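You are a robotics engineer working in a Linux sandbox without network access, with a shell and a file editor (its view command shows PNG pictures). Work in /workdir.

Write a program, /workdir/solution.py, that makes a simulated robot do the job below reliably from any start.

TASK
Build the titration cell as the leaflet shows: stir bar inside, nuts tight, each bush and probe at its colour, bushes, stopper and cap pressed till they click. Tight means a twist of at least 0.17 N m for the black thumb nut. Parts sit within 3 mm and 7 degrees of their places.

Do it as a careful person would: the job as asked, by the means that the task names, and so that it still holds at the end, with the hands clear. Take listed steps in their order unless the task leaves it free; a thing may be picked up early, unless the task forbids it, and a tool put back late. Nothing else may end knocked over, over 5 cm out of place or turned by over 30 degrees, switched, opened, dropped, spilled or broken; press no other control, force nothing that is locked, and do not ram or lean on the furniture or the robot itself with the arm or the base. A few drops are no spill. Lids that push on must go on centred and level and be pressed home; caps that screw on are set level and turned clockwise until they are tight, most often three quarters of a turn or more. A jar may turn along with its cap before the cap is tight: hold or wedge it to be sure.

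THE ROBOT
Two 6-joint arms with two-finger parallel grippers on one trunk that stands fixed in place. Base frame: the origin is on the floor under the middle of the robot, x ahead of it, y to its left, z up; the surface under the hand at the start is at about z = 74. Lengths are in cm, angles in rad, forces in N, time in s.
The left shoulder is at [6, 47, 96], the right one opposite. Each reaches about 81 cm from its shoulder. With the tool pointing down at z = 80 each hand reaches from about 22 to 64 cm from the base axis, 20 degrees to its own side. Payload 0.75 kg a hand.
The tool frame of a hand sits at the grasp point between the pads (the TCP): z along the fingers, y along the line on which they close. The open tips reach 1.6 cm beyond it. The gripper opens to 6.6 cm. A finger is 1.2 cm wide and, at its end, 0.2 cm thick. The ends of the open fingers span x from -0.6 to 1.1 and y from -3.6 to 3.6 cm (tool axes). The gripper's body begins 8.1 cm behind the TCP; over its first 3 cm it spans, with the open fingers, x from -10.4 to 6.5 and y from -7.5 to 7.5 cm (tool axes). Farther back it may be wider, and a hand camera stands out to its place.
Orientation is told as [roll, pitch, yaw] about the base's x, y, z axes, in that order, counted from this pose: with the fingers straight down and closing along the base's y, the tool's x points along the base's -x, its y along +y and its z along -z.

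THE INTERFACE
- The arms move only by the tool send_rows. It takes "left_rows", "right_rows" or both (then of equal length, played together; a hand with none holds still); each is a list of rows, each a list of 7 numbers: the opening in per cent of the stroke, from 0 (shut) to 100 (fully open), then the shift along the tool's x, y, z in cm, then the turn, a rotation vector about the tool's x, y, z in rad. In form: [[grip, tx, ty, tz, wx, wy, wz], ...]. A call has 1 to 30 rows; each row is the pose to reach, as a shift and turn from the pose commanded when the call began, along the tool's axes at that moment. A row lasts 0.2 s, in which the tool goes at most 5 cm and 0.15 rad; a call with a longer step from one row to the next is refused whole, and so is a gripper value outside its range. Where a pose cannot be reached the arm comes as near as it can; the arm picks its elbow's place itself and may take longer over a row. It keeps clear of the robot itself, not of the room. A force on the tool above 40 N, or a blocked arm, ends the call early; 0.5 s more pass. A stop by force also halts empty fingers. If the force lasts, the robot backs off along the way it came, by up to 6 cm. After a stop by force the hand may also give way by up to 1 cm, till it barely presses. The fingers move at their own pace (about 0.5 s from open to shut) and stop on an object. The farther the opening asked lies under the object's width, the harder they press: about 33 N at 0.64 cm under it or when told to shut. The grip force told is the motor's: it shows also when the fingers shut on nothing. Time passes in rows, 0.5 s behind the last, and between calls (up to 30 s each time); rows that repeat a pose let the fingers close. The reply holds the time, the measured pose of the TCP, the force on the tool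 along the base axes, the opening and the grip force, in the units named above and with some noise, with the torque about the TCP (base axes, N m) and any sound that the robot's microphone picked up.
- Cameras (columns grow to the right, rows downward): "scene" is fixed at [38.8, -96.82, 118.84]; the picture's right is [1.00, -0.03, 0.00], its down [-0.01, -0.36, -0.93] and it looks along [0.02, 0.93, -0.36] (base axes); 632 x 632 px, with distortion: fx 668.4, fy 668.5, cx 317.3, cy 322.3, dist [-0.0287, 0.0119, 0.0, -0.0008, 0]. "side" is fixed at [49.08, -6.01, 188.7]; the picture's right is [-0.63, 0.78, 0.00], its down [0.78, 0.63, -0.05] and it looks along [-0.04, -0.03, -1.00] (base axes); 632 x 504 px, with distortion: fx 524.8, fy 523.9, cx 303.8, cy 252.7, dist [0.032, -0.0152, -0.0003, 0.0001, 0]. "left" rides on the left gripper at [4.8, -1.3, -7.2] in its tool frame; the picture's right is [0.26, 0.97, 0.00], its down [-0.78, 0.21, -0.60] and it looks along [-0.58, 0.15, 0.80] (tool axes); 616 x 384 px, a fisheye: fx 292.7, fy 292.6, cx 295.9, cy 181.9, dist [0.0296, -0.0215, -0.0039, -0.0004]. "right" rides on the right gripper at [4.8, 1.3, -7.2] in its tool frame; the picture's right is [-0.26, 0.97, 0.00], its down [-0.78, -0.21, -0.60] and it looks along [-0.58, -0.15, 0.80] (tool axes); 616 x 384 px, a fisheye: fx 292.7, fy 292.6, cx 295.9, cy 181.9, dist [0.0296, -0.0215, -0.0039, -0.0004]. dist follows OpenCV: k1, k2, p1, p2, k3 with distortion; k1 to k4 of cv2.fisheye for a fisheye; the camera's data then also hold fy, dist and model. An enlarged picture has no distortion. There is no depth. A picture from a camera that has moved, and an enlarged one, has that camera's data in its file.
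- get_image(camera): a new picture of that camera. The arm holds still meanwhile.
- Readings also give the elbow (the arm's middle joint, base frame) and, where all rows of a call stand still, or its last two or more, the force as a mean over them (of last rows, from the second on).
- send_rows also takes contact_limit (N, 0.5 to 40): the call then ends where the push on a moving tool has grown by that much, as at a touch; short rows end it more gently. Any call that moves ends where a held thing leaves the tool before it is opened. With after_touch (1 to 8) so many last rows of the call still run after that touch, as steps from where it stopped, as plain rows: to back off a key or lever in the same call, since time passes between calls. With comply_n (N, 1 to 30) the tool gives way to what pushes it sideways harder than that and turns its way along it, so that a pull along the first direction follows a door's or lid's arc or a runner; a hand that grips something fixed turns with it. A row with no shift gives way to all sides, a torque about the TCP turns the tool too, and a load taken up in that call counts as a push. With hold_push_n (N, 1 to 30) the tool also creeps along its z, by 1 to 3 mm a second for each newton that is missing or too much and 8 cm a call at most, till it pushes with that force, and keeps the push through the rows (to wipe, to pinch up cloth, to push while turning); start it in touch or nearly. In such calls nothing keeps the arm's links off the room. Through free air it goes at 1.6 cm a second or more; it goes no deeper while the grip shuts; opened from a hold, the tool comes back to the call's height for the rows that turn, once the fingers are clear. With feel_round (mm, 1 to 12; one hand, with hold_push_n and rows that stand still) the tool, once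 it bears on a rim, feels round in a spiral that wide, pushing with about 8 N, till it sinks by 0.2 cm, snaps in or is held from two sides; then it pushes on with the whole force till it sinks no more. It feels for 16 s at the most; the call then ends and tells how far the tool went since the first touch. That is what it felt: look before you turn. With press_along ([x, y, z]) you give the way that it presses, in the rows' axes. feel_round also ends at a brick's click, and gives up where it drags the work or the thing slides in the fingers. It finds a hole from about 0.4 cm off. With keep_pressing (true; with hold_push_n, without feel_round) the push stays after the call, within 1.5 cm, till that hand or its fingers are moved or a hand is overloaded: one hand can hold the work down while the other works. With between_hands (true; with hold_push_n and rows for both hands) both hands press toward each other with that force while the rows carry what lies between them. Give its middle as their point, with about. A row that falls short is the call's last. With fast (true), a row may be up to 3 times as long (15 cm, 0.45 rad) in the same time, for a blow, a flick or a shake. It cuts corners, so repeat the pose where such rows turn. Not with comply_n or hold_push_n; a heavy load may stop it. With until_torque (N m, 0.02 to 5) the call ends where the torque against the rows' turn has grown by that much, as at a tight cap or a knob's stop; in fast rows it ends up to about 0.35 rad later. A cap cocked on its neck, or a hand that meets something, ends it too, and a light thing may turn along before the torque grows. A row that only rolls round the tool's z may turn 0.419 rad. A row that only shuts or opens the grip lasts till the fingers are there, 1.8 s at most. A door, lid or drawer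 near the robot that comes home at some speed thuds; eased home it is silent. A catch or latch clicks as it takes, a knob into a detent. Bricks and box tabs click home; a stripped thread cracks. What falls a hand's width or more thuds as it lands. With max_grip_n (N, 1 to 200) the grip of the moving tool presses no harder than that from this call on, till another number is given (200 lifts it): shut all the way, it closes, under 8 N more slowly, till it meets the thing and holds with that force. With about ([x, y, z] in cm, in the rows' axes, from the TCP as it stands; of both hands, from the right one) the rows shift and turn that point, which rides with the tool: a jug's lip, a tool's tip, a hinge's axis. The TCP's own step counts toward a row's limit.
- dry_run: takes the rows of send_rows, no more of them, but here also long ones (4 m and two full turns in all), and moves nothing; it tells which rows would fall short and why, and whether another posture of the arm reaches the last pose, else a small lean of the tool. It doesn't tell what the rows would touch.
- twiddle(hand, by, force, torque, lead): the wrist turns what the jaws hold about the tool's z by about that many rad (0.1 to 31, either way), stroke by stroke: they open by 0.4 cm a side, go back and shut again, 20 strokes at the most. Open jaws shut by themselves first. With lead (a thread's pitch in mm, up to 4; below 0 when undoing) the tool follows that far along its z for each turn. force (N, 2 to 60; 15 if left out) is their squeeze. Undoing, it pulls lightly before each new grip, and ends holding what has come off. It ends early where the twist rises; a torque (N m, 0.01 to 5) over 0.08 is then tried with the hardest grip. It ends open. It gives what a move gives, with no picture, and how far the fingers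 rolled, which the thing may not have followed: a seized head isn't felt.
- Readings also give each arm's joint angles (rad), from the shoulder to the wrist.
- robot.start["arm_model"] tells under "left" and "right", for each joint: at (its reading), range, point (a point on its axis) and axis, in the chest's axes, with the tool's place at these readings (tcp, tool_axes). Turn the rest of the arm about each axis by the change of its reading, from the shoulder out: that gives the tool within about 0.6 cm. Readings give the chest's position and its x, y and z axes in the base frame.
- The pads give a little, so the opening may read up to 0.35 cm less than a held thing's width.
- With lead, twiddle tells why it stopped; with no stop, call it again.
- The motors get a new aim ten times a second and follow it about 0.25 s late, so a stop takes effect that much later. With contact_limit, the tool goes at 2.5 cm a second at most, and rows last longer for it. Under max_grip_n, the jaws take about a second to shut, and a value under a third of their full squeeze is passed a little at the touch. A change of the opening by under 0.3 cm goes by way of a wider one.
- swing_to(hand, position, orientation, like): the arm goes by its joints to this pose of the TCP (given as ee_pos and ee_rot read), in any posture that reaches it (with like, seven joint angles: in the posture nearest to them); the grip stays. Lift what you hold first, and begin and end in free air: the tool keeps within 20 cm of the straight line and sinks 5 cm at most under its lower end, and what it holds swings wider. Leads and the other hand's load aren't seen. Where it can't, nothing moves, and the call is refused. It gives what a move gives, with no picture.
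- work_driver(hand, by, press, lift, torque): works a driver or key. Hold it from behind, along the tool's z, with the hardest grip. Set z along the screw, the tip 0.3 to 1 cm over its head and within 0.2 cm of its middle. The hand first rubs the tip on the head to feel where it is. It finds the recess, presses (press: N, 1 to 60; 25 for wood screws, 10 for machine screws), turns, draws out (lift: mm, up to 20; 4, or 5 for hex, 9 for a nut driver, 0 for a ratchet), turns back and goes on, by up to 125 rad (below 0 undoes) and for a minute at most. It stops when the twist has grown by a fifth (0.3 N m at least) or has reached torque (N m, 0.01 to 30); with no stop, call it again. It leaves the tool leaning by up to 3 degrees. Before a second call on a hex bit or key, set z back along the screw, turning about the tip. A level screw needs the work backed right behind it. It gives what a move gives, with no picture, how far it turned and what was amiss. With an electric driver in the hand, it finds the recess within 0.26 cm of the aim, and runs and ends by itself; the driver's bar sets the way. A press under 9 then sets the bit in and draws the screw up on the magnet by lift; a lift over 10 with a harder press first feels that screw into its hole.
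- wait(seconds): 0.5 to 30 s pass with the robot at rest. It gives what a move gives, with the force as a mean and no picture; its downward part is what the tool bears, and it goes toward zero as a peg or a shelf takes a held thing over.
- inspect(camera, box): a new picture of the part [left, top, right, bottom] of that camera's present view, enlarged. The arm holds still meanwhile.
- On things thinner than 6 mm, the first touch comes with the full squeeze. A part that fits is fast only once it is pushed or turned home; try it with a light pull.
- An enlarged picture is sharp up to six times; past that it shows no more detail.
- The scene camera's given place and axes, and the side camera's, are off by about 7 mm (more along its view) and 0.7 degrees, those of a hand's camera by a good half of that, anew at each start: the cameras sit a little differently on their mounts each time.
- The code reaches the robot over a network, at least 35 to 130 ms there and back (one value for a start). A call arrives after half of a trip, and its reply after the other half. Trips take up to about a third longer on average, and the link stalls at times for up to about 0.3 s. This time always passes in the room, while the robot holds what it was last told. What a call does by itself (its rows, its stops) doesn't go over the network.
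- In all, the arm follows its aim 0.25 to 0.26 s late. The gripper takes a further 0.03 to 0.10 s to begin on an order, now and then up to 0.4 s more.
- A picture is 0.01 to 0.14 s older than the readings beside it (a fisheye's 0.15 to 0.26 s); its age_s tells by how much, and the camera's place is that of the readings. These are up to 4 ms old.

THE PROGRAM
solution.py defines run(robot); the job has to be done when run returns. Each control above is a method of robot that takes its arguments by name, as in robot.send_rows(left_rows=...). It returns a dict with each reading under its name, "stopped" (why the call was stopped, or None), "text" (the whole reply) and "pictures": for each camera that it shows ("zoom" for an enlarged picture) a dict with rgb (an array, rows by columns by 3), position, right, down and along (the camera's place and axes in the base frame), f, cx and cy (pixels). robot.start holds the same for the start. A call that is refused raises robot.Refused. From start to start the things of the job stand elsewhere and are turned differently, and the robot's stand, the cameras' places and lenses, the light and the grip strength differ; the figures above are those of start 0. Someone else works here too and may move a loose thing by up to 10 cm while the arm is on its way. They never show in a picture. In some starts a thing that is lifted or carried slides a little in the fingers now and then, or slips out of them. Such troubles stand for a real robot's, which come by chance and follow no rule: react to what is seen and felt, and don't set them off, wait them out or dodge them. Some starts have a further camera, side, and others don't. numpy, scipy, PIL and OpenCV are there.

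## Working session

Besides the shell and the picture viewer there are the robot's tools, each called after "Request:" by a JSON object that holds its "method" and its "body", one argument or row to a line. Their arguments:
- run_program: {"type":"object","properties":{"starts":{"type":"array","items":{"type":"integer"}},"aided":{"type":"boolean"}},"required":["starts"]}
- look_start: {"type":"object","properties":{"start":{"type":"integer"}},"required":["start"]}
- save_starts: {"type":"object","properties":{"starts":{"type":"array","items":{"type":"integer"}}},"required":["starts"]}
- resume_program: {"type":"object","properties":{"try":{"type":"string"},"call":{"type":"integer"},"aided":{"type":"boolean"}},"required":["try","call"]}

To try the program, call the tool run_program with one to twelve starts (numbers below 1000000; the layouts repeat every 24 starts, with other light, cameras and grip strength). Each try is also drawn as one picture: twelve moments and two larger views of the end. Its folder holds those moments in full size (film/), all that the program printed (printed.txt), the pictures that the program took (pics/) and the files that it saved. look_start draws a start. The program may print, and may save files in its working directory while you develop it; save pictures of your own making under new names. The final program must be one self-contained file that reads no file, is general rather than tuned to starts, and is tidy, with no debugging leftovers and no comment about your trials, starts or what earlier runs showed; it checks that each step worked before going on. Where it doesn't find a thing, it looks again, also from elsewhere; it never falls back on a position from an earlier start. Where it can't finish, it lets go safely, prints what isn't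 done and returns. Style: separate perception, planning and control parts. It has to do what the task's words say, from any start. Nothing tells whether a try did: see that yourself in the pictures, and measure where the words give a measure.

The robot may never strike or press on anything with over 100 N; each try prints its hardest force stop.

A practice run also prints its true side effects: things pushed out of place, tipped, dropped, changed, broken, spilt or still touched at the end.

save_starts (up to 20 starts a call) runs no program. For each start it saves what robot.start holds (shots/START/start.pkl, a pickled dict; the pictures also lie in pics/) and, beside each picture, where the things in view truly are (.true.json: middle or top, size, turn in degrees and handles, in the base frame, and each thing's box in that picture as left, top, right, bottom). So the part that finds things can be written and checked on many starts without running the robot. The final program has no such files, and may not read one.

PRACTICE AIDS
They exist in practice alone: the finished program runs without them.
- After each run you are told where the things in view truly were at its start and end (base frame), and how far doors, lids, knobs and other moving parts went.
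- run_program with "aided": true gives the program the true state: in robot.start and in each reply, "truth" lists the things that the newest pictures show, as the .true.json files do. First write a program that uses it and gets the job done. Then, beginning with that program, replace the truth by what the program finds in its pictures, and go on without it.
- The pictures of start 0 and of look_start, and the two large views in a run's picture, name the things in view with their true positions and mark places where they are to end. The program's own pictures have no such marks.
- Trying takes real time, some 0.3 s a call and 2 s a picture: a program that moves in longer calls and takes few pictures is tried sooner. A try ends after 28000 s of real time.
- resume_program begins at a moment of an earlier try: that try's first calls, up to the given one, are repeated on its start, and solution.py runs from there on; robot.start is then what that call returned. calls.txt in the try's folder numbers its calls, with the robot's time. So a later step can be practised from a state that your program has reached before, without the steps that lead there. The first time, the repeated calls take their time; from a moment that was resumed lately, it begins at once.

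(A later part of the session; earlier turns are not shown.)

Request:
{"method": "run_program", "body": {
  "starts": [24,25,26,27,29,30,32,33,38,39,42,47],
  "aided": true
}}

```text
start 24: the program ran to its end; ended at 140 s after 88 calls; force stops 0; side effects: none; picture: runs/043_start24/film.png
truly, at the start (base frame, cm): long stir bar middle [27.4, 15.9, 74.5], turned 41.0 degrees; cell lid middle [54.6, 26.5, 75.5], turned -7.0 degrees; blue electrode middle [53.4, -27.3, 79.8], turned -107.0 degrees; yellow temperature probe middle [49.4, -23.4, 79.4], turned -107.0 degrees; red dosing tip middle [47.9, -28.2, 79.6], turned -107.0 degrees; green gas frit middle [54.9, -22.5, 79.4], turned -107.0 degrees; orange drying tube middle [51.9, -32.1, 81.3], turned -107.0 degrees; black thumb nut middle [34.1, 28.2, 74.7], turned -102.0 degrees; black thumb nut middle [31.6, 21.1, 74.7], turned 143.0 degrees; blue port bush middle [36.2, 17.4, 75.1], turned -122.0 degrees; yellow port bush middle [49.1, 15.7, 75.1], turned -141.0 degrees; red port bush middle [46.8, -13.2, 75.1], turned 161.0 degrees; green port bush middle [59.0, -39.7, 75.1], turned -51.0 degrees; orange port bush middle [33.2, 4.5, 75.1], turned -75.0 degrees; orange drying tube cap middle [39.1, -24.1, 74.6], turned 71.0 degrees; purple stopper middle [37.3, -9.4, 75.5], turned 72.0 degrees
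truly, at the end (base frame, cm): long stir bar middle [47.8, 0.1, 78.3], turned 90.0 degrees; cell lid middle [54.6, 26.5, 75.5], turned -7.0 degrees; blue electrode middle [53.4, -27.3, 79.8], turned -107.0 degrees; yellow temperature probe middle [49.4, -23.4, 79.4], turned -107.0 degrees; red dosing tip middle [47.9, -28.2, 79.6], turned -107.0 degrees; green gas frit middle [54.9, -22.5, 79.4], turned -107.0 degrees; orange drying tube middle [51.9, -32.1, 81.3], turned -107.0 degrees; black thumb nut middle [34.1, 28.2, 74.7], turned -102.0 degrees; black thumb nut middle [31.6, 21.1, 74.7], turned 143.0 degrees; blue port bush middle [36.2, 17.4, 75.1], turned -122.0 degrees; yellow port bush middle [49.1, 15.7, 75.1], turned -141.0 degrees; red port bush middle [46.8, -13.2, 75.1], turned 161.0 degrees; green port bush middle [59.0, -39.7, 75.1], turned -51.0 degrees; orange port bush middle [33.2, 4.5, 75.1], turned -75.0 degrees; orange drying tube cap middle [39.1, -24.1, 74.6], turned 71.0 degrees; purple stopper middle [37.3, -9.4, 75.5], turned 72.0 degrees
end 88 t=268 05:52:07

start 25: the program ran to its end; ended at 164 s after 110 calls; force stops 0; side effects: none; picture: runs/043_start25/film.png
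truly, at the start (base frame, cm): long stir bar middle [40.1, 7.7, 74.5], turned -5.0 degrees; cell lid middle [62.0, 27.3, 75.5], turned -108.0 degrees; blue electrode middle [66.1, -21.7, 79.8], turned -65.0 degrees; yellow temperature probe middle [60.5, -21.5, 79.4], turned -65.0 degrees; red dosing tip middle [62.6, -26.1, 79.6], turned -65.0 degrees; green gas frit middle [64.0, -17.2, 79.4], turned -65.0 degrees; orange drying tube middle [68.2, -26.2, 81.3], turned -65.0 degrees; black thumb nut middle [46.0, 22.6, 74.7], turned 32.0 degrees; black thumb nut middle [40.5, 17.8, 74.7], turned -144.0 degrees; blue port bush middle [40.1, 24.0, 75.1], turned 85.0 degrees; yellow port bush middle [47.7, -0.4, 75.1], turned -121.0 degrees; red port bush middle [41.2, -16.3, 75.1], turned 69.0 degrees; green port bush middle [46.1, -32.3, 75.1], turned 150.0 degrees; orange port bush middle [46.3, 12.5, 75.1], turned 7.0 degrees; orange drying tube cap middle [40.3, -33.6, 74.6], turned -70.0 degrees; purple stopper middle [39.8, -7.9, 75.5], turned -158.0 degrees
truly, at the end (base frame, cm): long stir bar middle [58.0, -5.2, 78.3], turned -141.0 degrees; cell lid middle [62.0, 27.3, 75.5], turned -108.0 degrees; blue electrode middle [66.1, -21.7, 79.8], turned -65.0 degrees; yellow temperature probe middle [60.5, -21.5, 79.4], turned -65.0 degrees; red dosing tip middle [62.6, -26.1, 79.6], turned -65.0 degrees; green gas frit middle [64.0, -17.2, 79.4], turned -65.0 degrees; orange drying tube middle [68.2, -26.2, 81.3], turned -65.0 degrees; black thumb nut middle [46.0, 22.6, 74.7], turned 32.0 degrees; black thumb nut middle [40.5, 17.8, 74.7], turned -144.0 degrees; blue port bush middle [40.1, 24.0, 75.1], turned 85.0 degrees; yellow port bush middle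 [47.7, -0.4, 75.1], turned -121.0 degrees; red port bush middle [41.2, -16.3, 75.1], turned 69.0 degrees; green port bush middle [46.1, -32.3, 75.1], turned 150.0 degrees; orange port bush middle [46.3, 12.5, 75.1], turned 7.0 degrees; orange drying tube cap middle [40.3, -33.6, 74.6], turned -70.0 degrees; purple stopper middle [39.8, -7.9, 75.5], turned -158.0 degrees
end 110 t=292 05:52:06

start 26: the program ran to its end; ended at 160 s after 107 calls; force stops 0; side effects: none; picture: runs/043_start26/film.png
truly, at the start (base frame, cm): long stir bar middle [41.6, -7.5, 74.5], turned -49.0 degrees; cell lid middle [63.1, 16.3, 75.5], turned 89.0 degrees; blue electrode middle [63.1, -24.2, 79.8], turned -122.0 degrees; yellow temperature probe middle [60.2, -19.4, 79.4], turned -122.0 degrees; red dosing tip middle [57.5, -23.7, 79.6], turned -122.0 degrees; green gas frit middle [65.7, -19.9, 79.4], turned -122.0 degrees; orange drying tube middle [60.5, -28.5, 81.3], turned -122.0 degrees; black thumb nut middle [34.3, 22.6, 74.7], turned 132.0 degrees; black thumb nut middle [38.7, 10.6, 74.7], turned 145.0 degrees; blue port bush middle [46.5, 21.1, 75.1], turned 108.0 degrees; yellow port bush middle [44.6, 10.4, 75.1], turned 136.0 degrees; red port bush middle [41.1, -16.2, 75.1], turned -5.0 degrees; green port bush middle [49.0, -24.7, 75.1], turned -84.0 degrees; orange port bush middle [39.6, 3.7, 75.1], turned 149.0 degrees; orange drying tube cap middle [46.1, -29.0, 74.6], turned 64.0 degrees; purple stopper middle [48.9, -18.4, 75.5], turned 54.0 degrees
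truly, at the end (base frame, cm): long stir bar middle [53.3, -5.1, 78.3], turned -87.0 degrees; cell lid middle [63.1, 16.3, 75.5], turned 89.0 degrees; blue electrode middle [63.1, -24.2, 79.8], turned -122.0 degrees; yellow temperature probe middle [60.2, -19.4, 79.4], turned -122.0 degrees; red dosing tip middle [57.5, -23.7, 79.6], turned -122.0 degrees; green gas frit middle [65.7, -19.9, 79.4], turned -122.0 degrees; orange drying tube middle [60.5, -28.5, 81.3], turned -122.0 degrees; black thumb nut middle [34.3, 22.6, 74.7], turned 132.0 degrees; black thumb nut middle [38.7, 10.6, 74.7], turned 145.0 degrees; blue port bush middle [46.5, 21.1, 75.1], turned 108.0 degrees; yellow port bush middle [44.6, 10.4, 75.1], turned 136.0 degrees; red port bush middle [41.1, -16.2, 75.1], turned -5.0 degrees; green port bush middle [49.0, -24.7, 75.1], turned -84.0 degrees; orange port bush middle [39.6, 3.7, 75.1], turned 149.0 degrees; orange drying tube cap middle [46.1, -29.0, 74.6], turned 64.0 degrees; purple stopper middle [48.9, -18.4, 75.5], turned 54.0 degrees
end 107 t=304 05:52:07

start 27: the program ran to its end; ended at 163 s after 107 calls; force stops 0; side effects: none; picture: runs/043_start27/film.png
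truly, at the start (base frame, cm): long stir bar middle [35.5, 12.1, 74.5], turned -63.0 degrees; cell lid middle [58.5, 22.4, 75.5], turned 88.0 degrees; blue electrode middle [58.5, -29.5, 79.8], turned -104.0 degrees; yellow temperature probe middle [54.2, -25.8, 79.4], turned -104.0 degrees; red dosing tip middle [53.0, -30.7, 79.6], turned -104.0 degrees; green gas frit middle [59.7, -24.6, 79.4], turned -104.0 degrees; orange drying tube middle [57.3, -34.3, 81.3], turned -104.0 degrees; black thumb nut middle [31.1, 26.9, 74.7], turned -28.0 degrees; black thumb nut middle [42.7, 14.3, 74.7], turned 5.0 degrees; blue port bush middle [27.9, 19.8, 75.1], turned 143.0 degrees; yellow port bush middle [40.8, 22.0, 75.1], turned -114.0 degrees; red port bush middle [50.2, -17.6, 75.1], turned -95.0 degrees; green port bush middle [45.0, -24.6, 75.1], turned -111.0 degrees; orange port bush middle [44.2, 8.3, 75.1], turned -143.0 degrees; orange drying tube cap middle [40.4, -39.4, 74.6], turned 82.0 degrees; purple stopper middle [35.6, -9.1, 75.5], turned -100.0 degrees
truly, at the end (base frame, cm): long stir bar middle [47.9, -5.1, 78.3], turned -76.0 degrees; cell lid middle [58.5, 22.4, 75.5], turned 88.0 degrees; blue electrode middle [58.5, -29.5, 79.8], turned -104.0 degrees; yellow temperature probe middle [54.2, -25.8, 79.4], turned -104.0 degrees; red dosing tip middle [53.0, -30.7, 79.6], turned -104.0 degrees; green gas frit middle [59.7, -24.6, 79.4], turned -104.0 degrees; orange drying tube middle [57.3, -34.3, 81.3], turned -104.0 degrees; black thumb nut middle [31.1, 26.9, 74.7], turned -28.0 degrees; black thumb nut middle [42.7, 14.3, 74.7], turned 5.0 degrees; blue port bush middle [27.9, 19.8, 75.1], turned 143.0 degrees; yellow port bush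 middle [40.8, 22.0, 75.1], turned -114.0 degrees; red port bush middle [50.2, -17.6, 75.1], turned -95.0 degrees; green port bush middle [45.0, -24.6, 75.1], turned -111.0 degrees; orange port bush middle [44.2, 8.3, 75.1], turned -143.0 degrees; orange drying tube cap middle [40.4, -39.4, 74.6], turned 82.0 degrees; purple stopper middle [35.6, -9.1, 75.5], turned -100.0 degrees
end 107 t=296 05:52:07

start 29: the program ran to its end; ended at 156 s after 105 calls; force stops 0; side effects: none; picture: runs/043_start29/film.png
truly, at the start (base frame, cm): long stir bar middle [48.4, 20.8, 74.5], turned -42.0 degrees; cell lid middle [68.1, 23.8, 75.5], turned 7.0 degrees; blue electrode middle [63.1, -26.7, 79.8], turned -65.0 degrees; yellow temperature probe middle [57.5, -26.5, 79.4], turned -65.0 degrees; red dosing tip middle [59.6, -31.0, 79.6], turned -65.0 degrees; green gas frit middle [61.0, -22.1, 79.4], turned -65.0 degrees; orange drying tube middle [65.2, -31.2, 81.3], turned -65.0 degrees; black thumb nut middle [40.3, 23.4, 74.7], turned -102.0 degrees; black thumb nut middle [38.2, 12.8, 74.7], turned -110.0 degrees; blue port bush middle [47.7, 26.0, 75.1], turned -63.0 degrees; yellow port bush middle [55.2, 18.4, 75.1], turned -30.0 degrees; red port bush middle [50.2, -13.8, 75.1], turned -111.0 degrees; green port bush middle [49.5, -36.7, 75.1], turned 104.0 degrees; orange port bush middle [42.2, -1.7, 75.1], turned 16.0 degrees; orange drying tube cap middle [37.3, -18.8, 74.6], turned 158.0 degrees; purple stopper middle [45.9, -5.9, 75.5], turned -53.0 degrees
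truly, at the end (base frame, cm): long stir bar middle [58.0, 0.0, 78.3], turned 138.0 degrees; cell lid middle [68.1, 23.8, 75.5], turned 7.0 degrees; blue electrode middle [63.1, -26.7, 79.8], turned -65.0 degrees; yellow temperature probe middle [57.5, -26.5, 79.4], turned -65.0 degrees; red dosing tip middle [59.6, -31.0, 79.6], turned -65.0 degrees; green gas frit middle [61.0, -22.1, 79.4], turned -65.0 degrees; orange drying tube middle [65.2, -31.2, 81.3], turned -65.0 degrees; black thumb nut middle [40.3, 23.4, 74.7], turned -102.0 degrees; black thumb nut middle [38.2, 12.8, 74.7], turned -110.0 degrees; blue port bush middle [47.7, 26.0, 75.1], turned -63.0 degrees; yellow port bush middle [55.2, 18.4, 75.1], turned -30.0 degrees; red port bush middle [50.2, -13.8, 75.1], turned -111.0 degrees; green port bush middle [49.5, -36.7, 75.1], turned 104.0 degrees; orange port bush middle [42.2, -1.7, 75.1], turned 16.0 degrees; orange drying tube cap middle [37.3, -18.8, 74.6], turned 158.0 degrees; purple stopper middle [45.9, -5.9, 75.5], turned -53.0 degrees
end 105 t=291 05:52:34

start 30: the program ran to its end; ended at 128 s after 85 calls; force stops 0; side effects: none; picture: runs/043_start30/film.png
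truly, at the start (base frame, cm): long stir bar middle [33.7, -16.7, 74.5], turned -125.0 degrees; cell lid middle [56.4, 10.8, 75.5], turned -102.0 degrees; blue electrode middle [58.3, -29.1, 79.8], turned -59.0 degrees; yellow temperature probe middle [52.7, -29.5, 79.4], turned -59.0 degrees; red dosing tip middle [55.3, -33.8, 79.6], turned -59.0 degrees; green gas frit middle [55.8, -24.8, 79.4], turned -59.0 degrees; orange drying tube middle [60.8, -33.4, 81.3], turned -59.0 degrees; black thumb nut middle [26.4, 20.2, 74.7], turned -103.0 degrees; black thumb nut middle [29.0, 6.2, 74.7], turned 3.0 degrees; blue port bush middle [46.2, 21.7, 75.1], turned 36.0 degrees; yellow port bush middle [34.4, 7.5, 75.1], turned 40.0 degrees; red port bush middle [37.2, -21.5, 75.1], turned 134.0 degrees; green port bush middle [44.3, -37.8, 75.1], turned -175.0 degrees; orange port bush middle [43.6, 7.1, 75.1], turned 114.0 degrees; orange drying tube cap middle [39.9, -29.0, 74.6], turned 19.0 degrees; purple stopper middle [38.7, -32.9, 75.5], turned 80.0 degrees
truly, at the end (base frame, cm): long stir bar middle [48.0, -10.1, 78.3], turned -90.0 degrees; cell lid middle [56.4, 10.8, 75.5], turned -102.0 degrees; blue electrode middle [58.3, -29.1, 79.8], turned -59.0 degrees; yellow temperature probe middle [52.7, -29.5, 79.4], turned -59.0 degrees; red dosing tip middle [55.3, -33.8, 79.6], turned -59.0 degrees; green gas frit middle [55.8, -24.8, 79.4], turned -59.0 degrees; orange drying tube middle [60.8, -33.4, 81.3], turned -59.0 degrees; black thumb nut middle [26.4, 20.2, 74.7], turned -103.0 degrees; black thumb nut middle [29.0, 6.2, 74.7], turned 3.0 degrees; blue port bush middle [46.2, 21.7, 75.1], turned 36.0 degrees; yellow port bush middle [34.4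, 7.5, 75.1], turned 40.0 degrees; red port bush middle [37.2, -21.5, 75.1], turned 134.0 degrees; green port bush middle [44.3, -37.8, 75.1], turned -175.0 degrees; orange port bush middle [43.6, 7.1, 75.1], turned 114.0 degrees; orange drying tube cap middle [39.9, -29.0, 74.6], turned 19.0 degrees; purple stopper middle [38.7, -32.9, 75.5], turned 80.0 degrees
end 85 t=266 05:53:06

start 32: the program ran to its end; ended at 135 s after 89 calls; force stops 0; side effects: none; picture: runs/043_start32/film.png
truly, at the start (base frame, cm): long stir bar middle [28.8, -7.3, 74.5], turned -46.0 degrees; cell lid middle [51.6, 24.5, 75.5], turned -100.0 degrees; blue electrode middle [53.0, -34.3, 79.8], turned -66.0 degrees; yellow temperature probe middle [47.4, -34.1, 79.4], turned -66.0 degrees; red dosing tip middle [49.5, -38.7, 79.6], turned -66.0 degrees; green gas frit middle [51.0, -29.8, 79.4], turned -66.0 degrees; orange drying tube middle [55.1, -38.9, 81.3], turned -66.0 degrees; black thumb nut middle [33.1, 23.5, 74.7], turned 126.0 degrees; black thumb nut middle [31.4, 14.8, 74.7], turned 106.0 degrees; blue port bush middle [47.0, 11.2, 75.1], turned -61.0 degrees; yellow port bush middle [30.1, 9.7, 75.1], turned 31.0 degrees; red port bush middle [33.7, -17.5, 75.1], turned -6.0 degrees; green port bush middle [39.5, -34.1, 75.1], turned 8.0 degrees; orange port bush middle [34.9, -9.7, 75.1], turned 155.0 degrees; orange drying tube cap middle [34.7, -32.9, 74.6], turned -1.0 degrees; purple stopper middle [40.5, -24.5, 75.5], turned -60.0 degrees
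truly, at the end (base frame, cm): long stir bar middle [48.0, -10.0, 78.3], turned -90.0 degrees; cell lid middle [51.6, 24.5, 75.5], turned -100.0 degrees; blue electrode middle [53.0, -34.3, 79.8], turned -66.0 degrees; yellow temperature probe middle [47.4, -34.1, 79.4], turned -66.0 degrees; red dosing tip middle [49.5, -38.7, 79.6], turned -66.0 degrees; green gas frit middle [51.0, -29.8, 79.4], turned -66.0 degrees; orange drying tube middle [55.1, -38.9, 81.3], turned -66.0 degrees; black thumb nut middle [33.1, 23.5, 74.7], turned 126.0 degrees; black thumb nut middle [31.4, 14.8, 74.7], turned 106.0 degrees; blue port bush middle [47.0, 11.2, 75.1], turned -61.0 degrees; yellow port bush middle [30.1, 9.7, 75.1], turned 31.0 degrees; red port bush middle [33.7, -17.5, 75.1], turned -6.0 degrees; green port bush middle [39.5, -34.1, 75.1], turned 8.0 degrees; orange port bush middle [34.9, -9.7, 75.1], turned 155.0 degrees; orange drying tube cap middle [34.7, -32.9, 74.6], turned -1.0 degrees; purple stopper middle [40.5, -24.5, 75.5], turned -60.0 degrees
end 89 t=274 05:52:56

start 33: the program ran to its end; ended at 135 s after 90 calls; force stops 0; side effects: none; picture: runs/043_start33/film.png
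truly, at the start (base frame, cm): long stir bar middle [42.4, 4.4, 74.5], turned -139.0 degrees; cell lid middle [59.8, 23.1, 75.5], turned -74.0 degrees; blue electrode middle [64.2, -26.2, 79.8], turned -95.0 degrees; yellow temperature probe middle [59.4, -23.3, 79.4], turned -95.0 degrees; red dosing tip middle [59.0, -28.3, 79.6], turned -95.0 degrees; green gas frit middle [64.6, -21.2, 79.4], turned -95.0 degrees; orange drying tube middle [63.8, -31.2, 81.3], turned -95.0 degrees; black thumb nut middle [42.8, 25.3, 74.7], turned 170.0 degrees; black thumb nut middle [38.6, 18.7, 74.7], turned -63.0 degrees; blue port bush middle [36.7, 28.5, 75.1], turned -164.0 degrees; yellow port bush middle [37.2, 7.8, 75.1], turned -65.0 degrees; red port bush middle [40.7, -3.7, 75.1], turned 112.0 degrees; green port bush middle [60.2, -38.5, 75.1], turned 71.0 degrees; orange port bush middle [36.1, 3.4, 75.1], turned 57.0 degrees; orange drying tube cap middle [33.0, -24.0, 74.6], turned -32.0 degrees; purple stopper middle [34.4, -12.4, 75.5], turned 73.0 degrees
truly, at the end (base frame, cm): long stir bar middle [53.5, 0.1, 78.3], turned -143.0 degrees; cell lid middle [59.8, 23.1, 75.5], turned -74.0 degrees; blue electrode middle [64.2, -26.2, 79.8], turned -95.0 degrees; yellow temperature probe middle [59.4, -23.3, 79.4], turned -95.0 degrees; red dosing tip middle [59.0, -28.3, 79.6], turned -95.0 degrees; green gas frit middle [64.6, -21.2, 79.4], turned -95.0 degrees; orange drying tube middle [63.8, -31.2, 81.3], turned -95.0 degrees; black thumb nut middle [42.8, 25.3, 74.7], turned 170.0 degrees; black thumb nut middle [38.6, 18.7, 74.7], turned -63.0 degrees; blue port bush middle [36.7, 28.5, 75.1], turned -164.0 degrees; yellow port bush middle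 [37.2, 7.8, 75.1], turned -65.0 degrees; red port bush middle [40.7, -3.7, 75.1], turned 112.0 degrees; green port bush middle [60.2, -38.5, 75.1], turned 71.0 degrees; orange port bush middle [36.1, 3.4, 75.1], turned 57.0 degrees; orange drying tube cap middle [33.0, -24.0, 74.6], turned -32.0 degrees; purple stopper middle [34.4, -12.4, 75.5], turned 73.0 degrees
end 90 t=274 05:53:06

start 38: the program ran to its end; ended at 125 s after 85 calls; force stops 0; side effects: none; picture: runs/043_start38/film.png
truly, at the start (base frame, cm): long stir bar middle [36.8, -14.2, 74.5], turned -117.0 degrees; cell lid middle [57.8, 11.0, 75.5], turned 88.0 degrees; blue electrode middle [58.2, -30.8, 79.8], turned -126.0 degrees; yellow temperature probe middle [55.6, -25.9, 79.4], turned -126.0 degrees; red dosing tip middle [52.7, -29.9, 79.6], turned -126.0 degrees; green gas frit middle [61.1, -26.8, 79.4], turned -126.0 degrees; orange drying tube middle [55.3, -34.9, 81.3], turned -126.0 degrees; black thumb nut middle [34.2, 11.0, 74.7], turned 138.0 degrees; black thumb nut middle [40.6, 5.4, 74.7], turned -147.0 degrees; blue port bush middle [41.7, 14.4, 75.1], turned -63.0 degrees; yellow port bush middle [35.7, -0.1, 75.1], turned -90.0 degrees; red port bush middle [42.0, -16.2, 75.1], turned -117.0 degrees; green port bush middle [35.5, -38.8, 75.1], turned -160.0 degrees; orange port bush middle [37.8, -8.8, 75.1], turned 36.0 degrees; orange drying tube cap middle [37.6, -48.8, 74.6], turned -130.0 degrees; purple stopper middle [33.4, -34.8, 75.5], turned -161.0 degrees
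truly, at the end (base frame, cm): long stir bar middle [53.0, -10.0, 78.3], turned -90.0 degrees; cell lid middle [57.8, 11.0, 75.5], turned 88.0 degrees; blue electrode middle [58.2, -30.8, 79.8], turned -126.0 degrees; yellow temperature probe middle [55.6, -25.9, 79.4], turned -126.0 degrees; red dosing tip middle [52.7, -29.9, 79.6], turned -126.0 degrees; green gas frit middle [61.1, -26.8, 79.4], turned -126.0 degrees; orange drying tube middle [55.3, -34.9, 81.3], turned -126.0 degrees; black thumb nut middle [34.2, 11.0, 74.7], turned 138.0 degrees; black thumb nut middle [40.6, 5.4, 74.7], turned -147.0 degrees; blue port bush middle [41.7, 14.4, 75.1], turned -63.0 degrees; yellow port bush middle [35.7, -0.1, 75.1], turned -90.0 degrees; red port bush middle [42.0, -16.2, 75.1], turned -117.0 degrees; green port bush middle [35.5, -38.8, 75.1], turned -160.0 degrees; orange port bush middle [37.8, -8.8, 75.1], turned 36.0 degrees; orange drying tube cap middle [37.6, -48.8, 74.6], turned -130.0 degrees; purple stopper middle [33.4, -34.8, 75.5], turned -161.0 degrees
end 85 t=264 05:53:06

start 39: the program ran to its end; ended at 131 s after 88 calls; force stops 0; side effects: none; picture: runs/043_start39/film.png
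truly, at the start (base frame, cm): long stir bar middle [29.9, 24.1, 74.5], turned -106.0 degrees; cell lid middle [54.3, 36.6, 75.5], turned 107.0 degrees; blue electrode middle [59.3, -9.1, 79.8], turned -114.0 degrees; yellow temperature probe middle [55.7, -4.8, 79.4], turned -114.0 degrees; red dosing tip middle [53.7, -9.3, 79.6], turned -114.0 degrees; green gas frit middle [61.3, -4.5, 79.4], turned -114.0 degrees; orange drying tube middle [57.3, -13.6, 81.3], turned -114.0 degrees; black thumb nut middle [27.5, 40.2, 74.7], turned 49.0 degrees; black thumb nut middle [29.6, 32.7, 74.7], turned -34.0 degrees; blue port bush middle [50.6, 22.4, 75.1], turned -87.0 degrees; yellow port bush middle [37.8, 28.7, 75.1], turned 76.0 degrees; red port bush middle [46.3, -5.4, 75.1], turned -15.0 degrees; green port bush middle [54.2, -29.7, 75.1], turned 41.0 degrees; orange port bush middle [31.9, 12.3, 75.1], turned 23.0 degrees; orange drying tube cap middle [39.5, -19.8, 74.6], turned 74.0 degrees; purple stopper middle [36.4, -2.6, 75.5], turned -84.0 degrees
truly, at the end (base frame, cm): long stir bar middle [48.0, 10.0, 78.3], turned -90.0 degrees; cell lid middle [54.3, 36.6, 75.5], turned 107.0 degrees; blue electrode middle [59.3, -9.1, 79.8], turned -114.0 degrees; yellow temperature probe middle [55.7, -4.8, 79.4], turned -114.0 degrees; red dosing tip middle [53.7, -9.3, 79.6], turned -114.0 degrees; green gas frit middle [61.3, -4.5, 79.4], turned -114.0 degrees; orange drying tube middle [57.3, -13.6, 81.3], turned -114.0 degrees; black thumb nut middle [27.5, 40.2, 74.7], turned 49.0 degrees; black thumb nut middle [29.6, 32.7, 74.7], turned -34.0 degrees; blue port bush middle [50.6, 22.4, 75.1], turned -87.0 degrees; yellow port bush middle [37.8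, 28.7, 75.1], turned 76.0 degrees; red port bush middle [46.3, -5.4, 75.1], turned -15.0 degrees; green port bush middle [54.2, -29.7, 75.1], turned 41.0 degrees; orange port bush middle [31.9, 12.3, 75.1], turned 23.0 degrees; orange drying tube cap middle [39.5, -19.8, 74.6], turned 74.0 degrees; purple stopper middle [36.4, -2.6, 75.5], turned -84.0 degrees
end 88 t=269 05:52:34

start 42: the program ran to its end; ended at 134 s after 86 calls; force stops 0; side effects: none; picture: runs/043_start42/film.png
truly, at the start (base frame, cm): long stir bar middle [29.5, -7.5, 74.5], turned -95.0 degrees; cell lid middle [52.7, 19.6, 75.5], turned 17.0 degrees; blue electrode middle [50.4, -37.9, 79.8], turned -109.0 degrees; yellow temperature probe middle [46.5, -33.9, 79.4], turned -109.0 degrees; red dosing tip middle [44.9, -38.7, 79.6], turned -109.0 degrees; green gas frit middle [52.1, -33.2, 79.4], turned -109.0 degrees; orange drying tube middle [48.8, -42.7, 81.3], turned -109.0 degrees; black thumb nut middle [26.0, 13.9, 74.7], turned 164.0 degrees; black thumb nut middle [29.4, 4.8, 74.7], turned 104.0 degrees; blue port bush middle [39.5, 19.6, 75.1], turned 163.0 degrees; yellow port bush middle [43.6, 2.8, 75.1], turned 7.0 degrees; red port bush middle [42.8, -23.4, 75.1], turned 98.0 degrees; green port bush middle [30.1, -38.6, 75.1], turned 110.0 degrees; orange port bush middle [29.1, -2.3, 75.1], turned -176.0 degrees; orange drying tube cap middle [27.9, -46.9, 74.6], turned 134.0 degrees; purple stopper middle [30.7, -34.1, 75.5], turned 121.0 degrees
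truly, at the end (base frame, cm): long stir bar middle [43.1, -10.0, 78.3], turned -90.0 degrees; cell lid middle [52.7, 19.6, 75.5], turned 17.0 degrees; blue electrode middle [50.4, -37.9, 79.8], turned -109.0 degrees; yellow temperature probe middle [46.5, -33.9, 79.4], turned -109.0 degrees; red dosing tip middle [44.9, -38.7, 79.6], turned -109.0 degrees; green gas frit middle [52.1, -33.2, 79.4], turned -109.0 degrees; orange drying tube middle [48.8, -42.7, 81.3], turned -109.0 degrees; black thumb nut middle [26.0, 13.9, 74.7], turned 164.0 degrees; black thumb nut middle [29.4, 4.8, 74.7], turned 104.0 degrees; blue port bush middle [39.5, 19.6, 75.1], turned 163.0 degrees; yellow port bush middle [43.6, 2.8, 75.1], turned 7.0 degrees; red port bush middle [42.8, -23.4, 75.1], turned 98.0 degrees; green port bush middle [30.1, -38.6, 75.1], turned 110.0 degrees; orange port bush middle [29.1, -2.3, 75.1], turned -176.0 degrees; orange drying tube cap middle [27.9, -46.9, 74.6], turned 134.0 degrees; purple stopper middle [30.7, -34.1, 75.5], turned 121.0 degrees
end 86 t=273 05:52:30

start 47: the program ran to its end; ended at 136 s after 89 calls; force stops 0; side effects: none; picture: runs/043_start47/film.png
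truly, at the start (base frame, cm): long stir bar middle [28.2, 23.0, 74.5], turned 69.0 degrees; cell lid middle [49.6, 18.9, 75.5], turned 155.0 degrees; blue electrode middle [53.7, -22.6, 79.8], turned -64.0 degrees; yellow temperature probe middle [48.2, -22.5, 79.4], turned -64.0 degrees; red dosing tip middle [50.3, -27.0, 79.6], turned -64.0 degrees; green gas frit middle [51.6, -18.1, 79.4], turned -64.0 degrees; orange drying tube middle [55.9, -27.1, 81.3], turned -64.0 degrees; black thumb nut middle [23.7, 28.9, 74.7], turned 55.0 degrees; black thumb nut middle [34.7, 24.9, 74.7], turned 167.0 degrees; blue port bush middle [32.9, 33.2, 75.1], turned -131.0 degrees; yellow port bush middle [32.2, 11.1, 75.1], turned -148.0 degrees; red port bush middle [33.1, -7.8, 75.1], turned 128.0 degrees; green port bush middle [36.9, -18.6, 75.1], turned 163.0 degrees; orange port bush middle [26.1, 8.2, 75.1], turned 111.0 degrees; orange drying tube cap middle [25.0, -34.9, 74.6], turned 73.0 degrees; purple stopper middle [31.9, -12.2, 75.5], turned -140.0 degrees
truly, at the end (base frame, cm): long stir bar middle [42.9, 0.1, 78.3], turned 90.0 degrees; cell lid middle [49.6, 18.9, 75.5], turned 155.0 degrees; blue electrode middle [53.7, -22.6, 79.8], turned -64.0 degrees; yellow temperature probe middle [48.2, -22.5, 79.4], turned -64.0 degrees; red dosing tip middle [50.3, -27.0, 79.6], turned -64.0 degrees; green gas frit middle [51.6, -18.1, 79.4], turned -64.0 degrees; orange drying tube middle [55.9, -27.1, 81.3], turned -64.0 degrees; black thumb nut middle [23.7, 28.9, 74.7], turned 55.0 degrees; black thumb nut middle [34.7, 24.9, 74.7], turned 167.0 degrees; blue port bush middle [32.9, 33.2, 75.1], turned -131.0 degrees; yellow port bush middle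 [32.2, 11.1, 75.1], turned -148.0 degrees; red port bush middle [33.1, -7.8, 75.1], turned 128.0 degrees; green port bush middle [36.9, -18.6, 75.1], turned 163.0 degrees; orange port bush middle [26.1, 8.2, 75.1], turned 111.0 degrees; orange drying tube cap middle [25.0, -34.9, 74.6], turned 73.0 degrees; purple stopper middle [31.9, -12.2, 75.5], turned -140.0 degrees
end 89 t=279 05:52:34
```

```bash
cd /workdir; ls; ls src bak; cat mkfinal.py; wc -l src/*.py; ls runs | tail -20
```

```text
_all.py
a.log
a0.log
a1.log
an1.py
an2.py
an3.py
an4.py
bak
barspots.bin
bundle.py
camu.py
cand0.pkl
cand1.pkl
cat.py
cells.pkl
cells0.pkl
cells1.pkl
dev.py
e1.py
e2.py
ed.py
head.txt
hook.py
klib.py
lg.py
maps0.pkl
maps1.pkl
meas.py
mk.py
mkfinal.py
mont.py
mounts.pkl
old
pics
runs
shots
solution.py
src
start0
t1.py
t10.py
t11.py
t12.py
t13.py
t14.py
t15.py
t16.py
t17.py
t18.py
t19.py
t2.py
t20.py
t21.py
t22.py
t23.pkl
t23.py
t24.py
t25.py
t26.py
t27.py
t28.py
t29.py
t3.pkl
t3.py
t30.py
t31.py
t32.py
t33.py
t34.py
t35.py
t36.py
t37.py
t38.py
t39.py
t4.py
t40.out
t40.py
t41.py
t42.py
t43.py
t44.py
t45.py
t46.py
t47.py
t48.py
t49.py
t4_0.pkl
t4_1.pkl
t4_2.pkl
t4_5.pkl
t5.py
t50.py
t51.py
t52.py
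t53.py
t54.py
t55.py
t56.py
t57.py
t58.py
t59.py
t6.py
t60.py
t61.py
t62.py
t63.py
t64.py
t65.py
t66.py
t67.py
t68.py
t69.py
t7.py
t70.py
t71.py
t72.py
t73.py
t74.py
t75.py
t76.py
t8.py
t80.py
t81.py
t82.py
t83.py
t84.py
t85.py
t86.py
t87.py
t88.py
t89.py
t9.py
t90.py
t91.py
t92.py
t93.py
t94.py
t95.py
t96.py
tab.py
top.log
v
wrapl.py
x
xlib.py
bak:
solution_final_037.py
src_037
src_c10a
src_c11a
src_c12a
src_c13a
src_c4a
src_c5a
src_c6a
src_c7a
src_c8a
src_c9a
src_c9b

src:
a_geometry.py
b_things.py
c_linkage.py
d_vision.py
e_perception.py
f_planning.py
g_control.py
h_job.py
import glob,re,ast,collections
src=open('/workdir/head.txt').read()+'\n\n'.join(open(f).read() for f in sorted(glob.glob('/workdir/src/*.py')))
src=''.join(l for l in src.splitlines(True) if not re.match(r'\s*debug\(.*\)\s*$',l))
assert 'debug' not in src
tree=ast.parse(src);compile(src,'solution.py','exec')
open('/workdir/solution.py','w').write(src)
words=collections.Counter(re.findall(r'[A-Za-z_]\w*',src))
names=set()
for n in ast.walk(tree):
    if isinstance(n,(ast.FunctionDef,ast.ClassDef)): names.add(n.name)
    if isinstance(n,ast.Name) and isinstance(n.ctx,ast.Store): names.add(n.id)
    if isinstance(n,ast.Attribute) and isinstance(n.ctx,ast.Store): names.add(n.attr)
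    if isinstance(n,ast.alias): names.add((n.asname or n.name).split('.')[0])
print('once:',[n for n in names if words[n]<2 and not n.startswith('__') and n!='_'])
loads={n.attr for n in ast.walk(tree) if isinstance(n,ast.Attribute) and isinstance(n.ctx,ast.Load)}|{n.id for n in ast.walk(tree) if isinstance(n,ast.Name) and isinstance(n.ctx,ast.Load)}
print('never read:',[n for n in names if n not in loads and not n.startswith('__')])
for f in ast.walk(tree):
    if isinstance(f,ast.FunctionDef):
        used={n.id for n in ast.walk(f) if isinstance(n,ast.Name) and isinstance(n.ctx,ast.Load)}
        idle=[n.id for n in ast.walk(f) if isinstance(n,ast.Name) and isinstance(n.ctx,ast.Store) and n.id not in used and n.id!='_']+[a.arg for a in f.args.args if a.arg not in used and a.arg!='self']
        if idle: print('idle in',f.name,idle)
L=src.split('\n');print(len(L),'lines;',{w:sum(len(l)>w for l in L) for w in (100,105,110)})
   344 src/a_geometry.py
   276 src/b_things.py
   101 src/c_linkage.py
   324 src/d_vision.py
   503 src/e_perception.py
   353 src/f_planning.py
   248 src/g_control.py
   440 src/h_job.py
  2589 total
038_start260
038_start261
038_start262
038_start263
039_start243
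040_start243
041_start243
042_start243
043_start24
043_start25
043_start26
043_start27
043_start29
043_start30
043_start32
043_start33
043_start38
043_start39
043_start42
043_start47
```

```bash
cd /workdir; diff -ru bak/src_037 src --exclude=__pycache__ | head -400
```

```text
diff -ru '--exclude=__pycache__' bak/src_037/b_things.py src/b_things.py
--- bak/src_037/b_things.py	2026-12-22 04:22:14.295761121 +0000
+++ src/b_things.py	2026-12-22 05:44:50.119342721 +0000
@@ -108,6 +108,10 @@
             self.rests["overturned"] = Pose(UP * self.length, rot_y(np.pi))
         self.first_rest = next(iter(self.rests))    # the way in which it is laid out
 
+    def centred(self, rest):
+        """Its pose in a way to rest, with the middle of its band over the origin."""
+        return self.rests[rest].shifted(-self.rests[rest](self.mark) * [1, 1, 0])
+
 
 def bush_kind(colour):
     shape = stack((rod(0.77, 0, SPIGOT), HUE[colour]), (rod(0.99, SPIGOT, BUSH_TOP), HUE[colour]))
diff -ru '--exclude=__pycache__' bak/src_037/e_perception.py src/e_perception.py
--- bak/src_037/e_perception.py	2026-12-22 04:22:14.300803689 +0000
+++ src/e_perception.py	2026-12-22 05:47:54.545572412 +0000
@@ -3,7 +3,7 @@
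 # ======================================================================================
 
 # Shares of a thing's edges that must show, and likelihoods of a match.
-CELL_SEEN, GAUGED, SEEN, SPOTTED, SEATED, DOUBTLESS = 0.35, 0.5, 0.55, 0.66, 0.72, 0.9
+CELL_SEEN, GAUGED, SEEN, SPOTTED, SEATED, DOUBTLESS = 0.35, 0.5, 0.55, 0.6, 0.72, 0.9
 LIKELY, CONVINCING = 0.45, 0.68
 MAP_PITCH = 0.4
 SHIFTS, TILTS = np.eye(6)[:3], np.eye(6)[2:5]
@@ -283,7 +283,7 @@
     def candidates(self, part, rest, sheet):
         """What may be a part in one of its ways to rest: (merit, poses, slack in yaw, covers)."""
         kind = part.kind
-        resting = kind.rests[rest].shifted(-kind.rests[rest](kind.mark) * [1, 1, 0])
+        resting = kind.centred(rest)
         height = {"racked": RACK_TOP + 0.7, "upright": 1.0}.get(rest, 0.6)
         corners = resting(kind.shape.hull.corners)[:, :2]
         if kind is LID:
diff -ru '--exclude=__pycache__' bak/src_037/f_planning.py src/f_planning.py
--- bak/src_037/f_planning.py	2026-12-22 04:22:14.299278906 +0000
+++ src/f_planning.py	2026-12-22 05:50:34.517536971 +0000
@@ -6,7 +6,7 @@
 TRAVEL_LEVELS = [*((level, 2.5) for level in (4, 7, 10, 13, 15.5, 18, 20.5, 24)), (28, 1.0)]
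 HOVER = 3.5                 # how far over a part on the table the hand waits
 PICK_PLAY, NARROW_PLAY, RELEASE_PLAY = 1.8, 1.1, 0.8    # how far the fingers open beyond a part
-LEG_COST = 2.7
+LEG_COST, ASKEW_COST = 2.7, 6.5
 STROKE_STEP = 0.12          # rad between the tool poses that turn a nut
 SPINS = rot_z(np.arange(24) * np.pi / 12)
 
@@ -39,7 +39,8 @@
     found = [pinch(lean, 0.0, ORIGIN, floor) for lean in leans for floor in floors]
     if "lying" in kind.rests:
         rest = kind.rests["lying"]
-        found += [rest.inverse() @ pinch(lean, heading, rest(kind.mark), 0.15)
+        found += [rest.inverse() @ pinch(lean, heading, rest(kind.mark + UP * along), 0.15)
+                  for along in ((0.0, -0.8, 0.8) if kind is BAR else (0.0,))
                   for lean in leans[:7] for heading in (0.0, np.pi)]
     if "overturned" in kind.rests:
         floor = kind.length - high + 0.3
@@ -241,19 +242,21 @@
         return np.where((height.min(1) > 0.6) & (behind < 3.0), cost, np.inf)
 
     def goals(self, part):
-        """The places that count as a part's own: for the bar, any low over the vessel's floor."""
+        """The places that count as a part's own.
+
+        The bar is let go of as low over the vessel's floor as the fingers get: in the middle and
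+        in line with the studs, or else, if that is out of reach, in line with an arm.
+        """
         if part.kind is not BAR:
             return [Place(self, part, part.home, part.kind.entry + 1.2, is_last=True)]
-        goals = []
-        ways = grid((0.8, 1.5, 2.2), (0.0, 0.35, 0.7), np.arange(0.3, 4.5, 0.6))
-        for arm, (ahead, slope, fall) in itertools.product(self.arms, ways):
+        ways = [(part.home.spun(np.pi / 2), 0.0)]
+        for arm, ahead in itertools.product(self.arms, (0.0, 0.8, 1.6, 2.2)):
             heading = rot_z(bearing(part.home.p - arm.linkage.shoulder))
-            pose = (Pose(part.home.p, heading) @ Pose([ahead, 0, 0], rot_y(np.pi / 2 + slope))
-                    @ Pose(-BAR.mark))
-            pose = pose.raised(part.home.p[2] + fall - part.at(pose).bottom)
-            goals.append(Place(self, part, pose, POST_TOP - VESSEL_FLOOR, is_last=True,
-                               extra=fall + slope + 0.3 * ahead))
-        return goals
+            ways.append((Pose(part.home.p, heading) @ Pose([ahead, 0, 0]), ASKEW_COST + ahead))
+        return [Place(self, part, (pose @ BAR.centred("lying")).raised(fall),
+                      POST_TOP - VESSEL_FLOOR, is_last=True,
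+                      extra=cost + 1.3 * fall + 5.0 * excess(fall, 3.5))
+                for pose, cost in ways for fall in np.arange(0.3, 4.8, 0.4)]
 
     def in_place(self, part):
         """The leg by which a part that has come to be in its seat is taken there and pressed."""
diff -ru '--exclude=__pycache__' bak/src_037/h_job.py src/h_job.py
--- bak/src_037/h_job.py	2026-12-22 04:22:14.300053666 +0000
+++ src/h_job.py	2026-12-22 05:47:54.546118928 +0000
@@ -72,6 +72,7 @@
                 patience -= ATTEMPTS / 2 if isinstance(trouble, Loss) else 1
                 if patience <= 0:
                     raise
+                print(f"Trying again: {trouble}")
 
     def take_stock(self):
         """Lets things come to rest, and notes what the hands have lost."""
@@ -251,17 +252,20 @@
         arm.load, arm.hold = part, hold.shifted(-hold(part.kind.mark) * [0, 1, 0])
 
     def release(self, arm, rise):
-        """Lets go of the load without pulling at it, and rises."""
-        part = arm.load
+        """Lets go of a load that rests on something, without pulling at it."""
         arm.press(arm.q, *TOUCH)
+        self.let_go(arm, rise)
+
+    def let_go(self, arm, rise):
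+        part = arm.load
         part.pose, arm.load = arm.tool @ arm.hold, None
         arm.open_to(part.kind.width + RELEASE_PLAY)
         arm.glide(arm.tool.raised(rise))
 
-    def set_down(self, arm, pose, rise, sink=0.2):
+    def set_down(self, arm, pose, rise):
         part, tool = arm.load, pose @ arm.hold.inverse()
         self.reach(arm, tool.raised(rise))
-        arm.glide(tool.raised(-sink), pace=1.0)
+        arm.glide(tool.raised(-0.2), pace=1.0)
         self.release(arm, rise)
         part.pose = pose
 
@@ -270,11 +274,15 @@
         arm, part = leg.arm, leg.arm.load
         if not leg.end.is_last:
             self.set_down(arm, leg.goal, leg.end.rise)
-        elif part.kind is BAR:
-            self.set_down(arm, leg.goal, leg.end.rise, sink=0.0)
+            return
+        tool = leg.goal @ arm.hold.inverse()
+        self.reach(arm, tool.raised(leg.end.rise))
+        if part.kind is BAR:
+            arm.glide(tool, pace=1.0)
+            arm.settle(tool, PAD, spread((0.08, 0.08, 0.2), 0.02))
+            self.let_go(arm, leg.end.rise)
             part.lose(part.home.p)
         else:
-            self.reach(arm, (leg.goal @ arm.hold.inverse()).raised(leg.end.rise))
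             self.gauge(arm, part)
             self.enter(arm)
             self.push_home(arm, FIRM_PRESSES)
```

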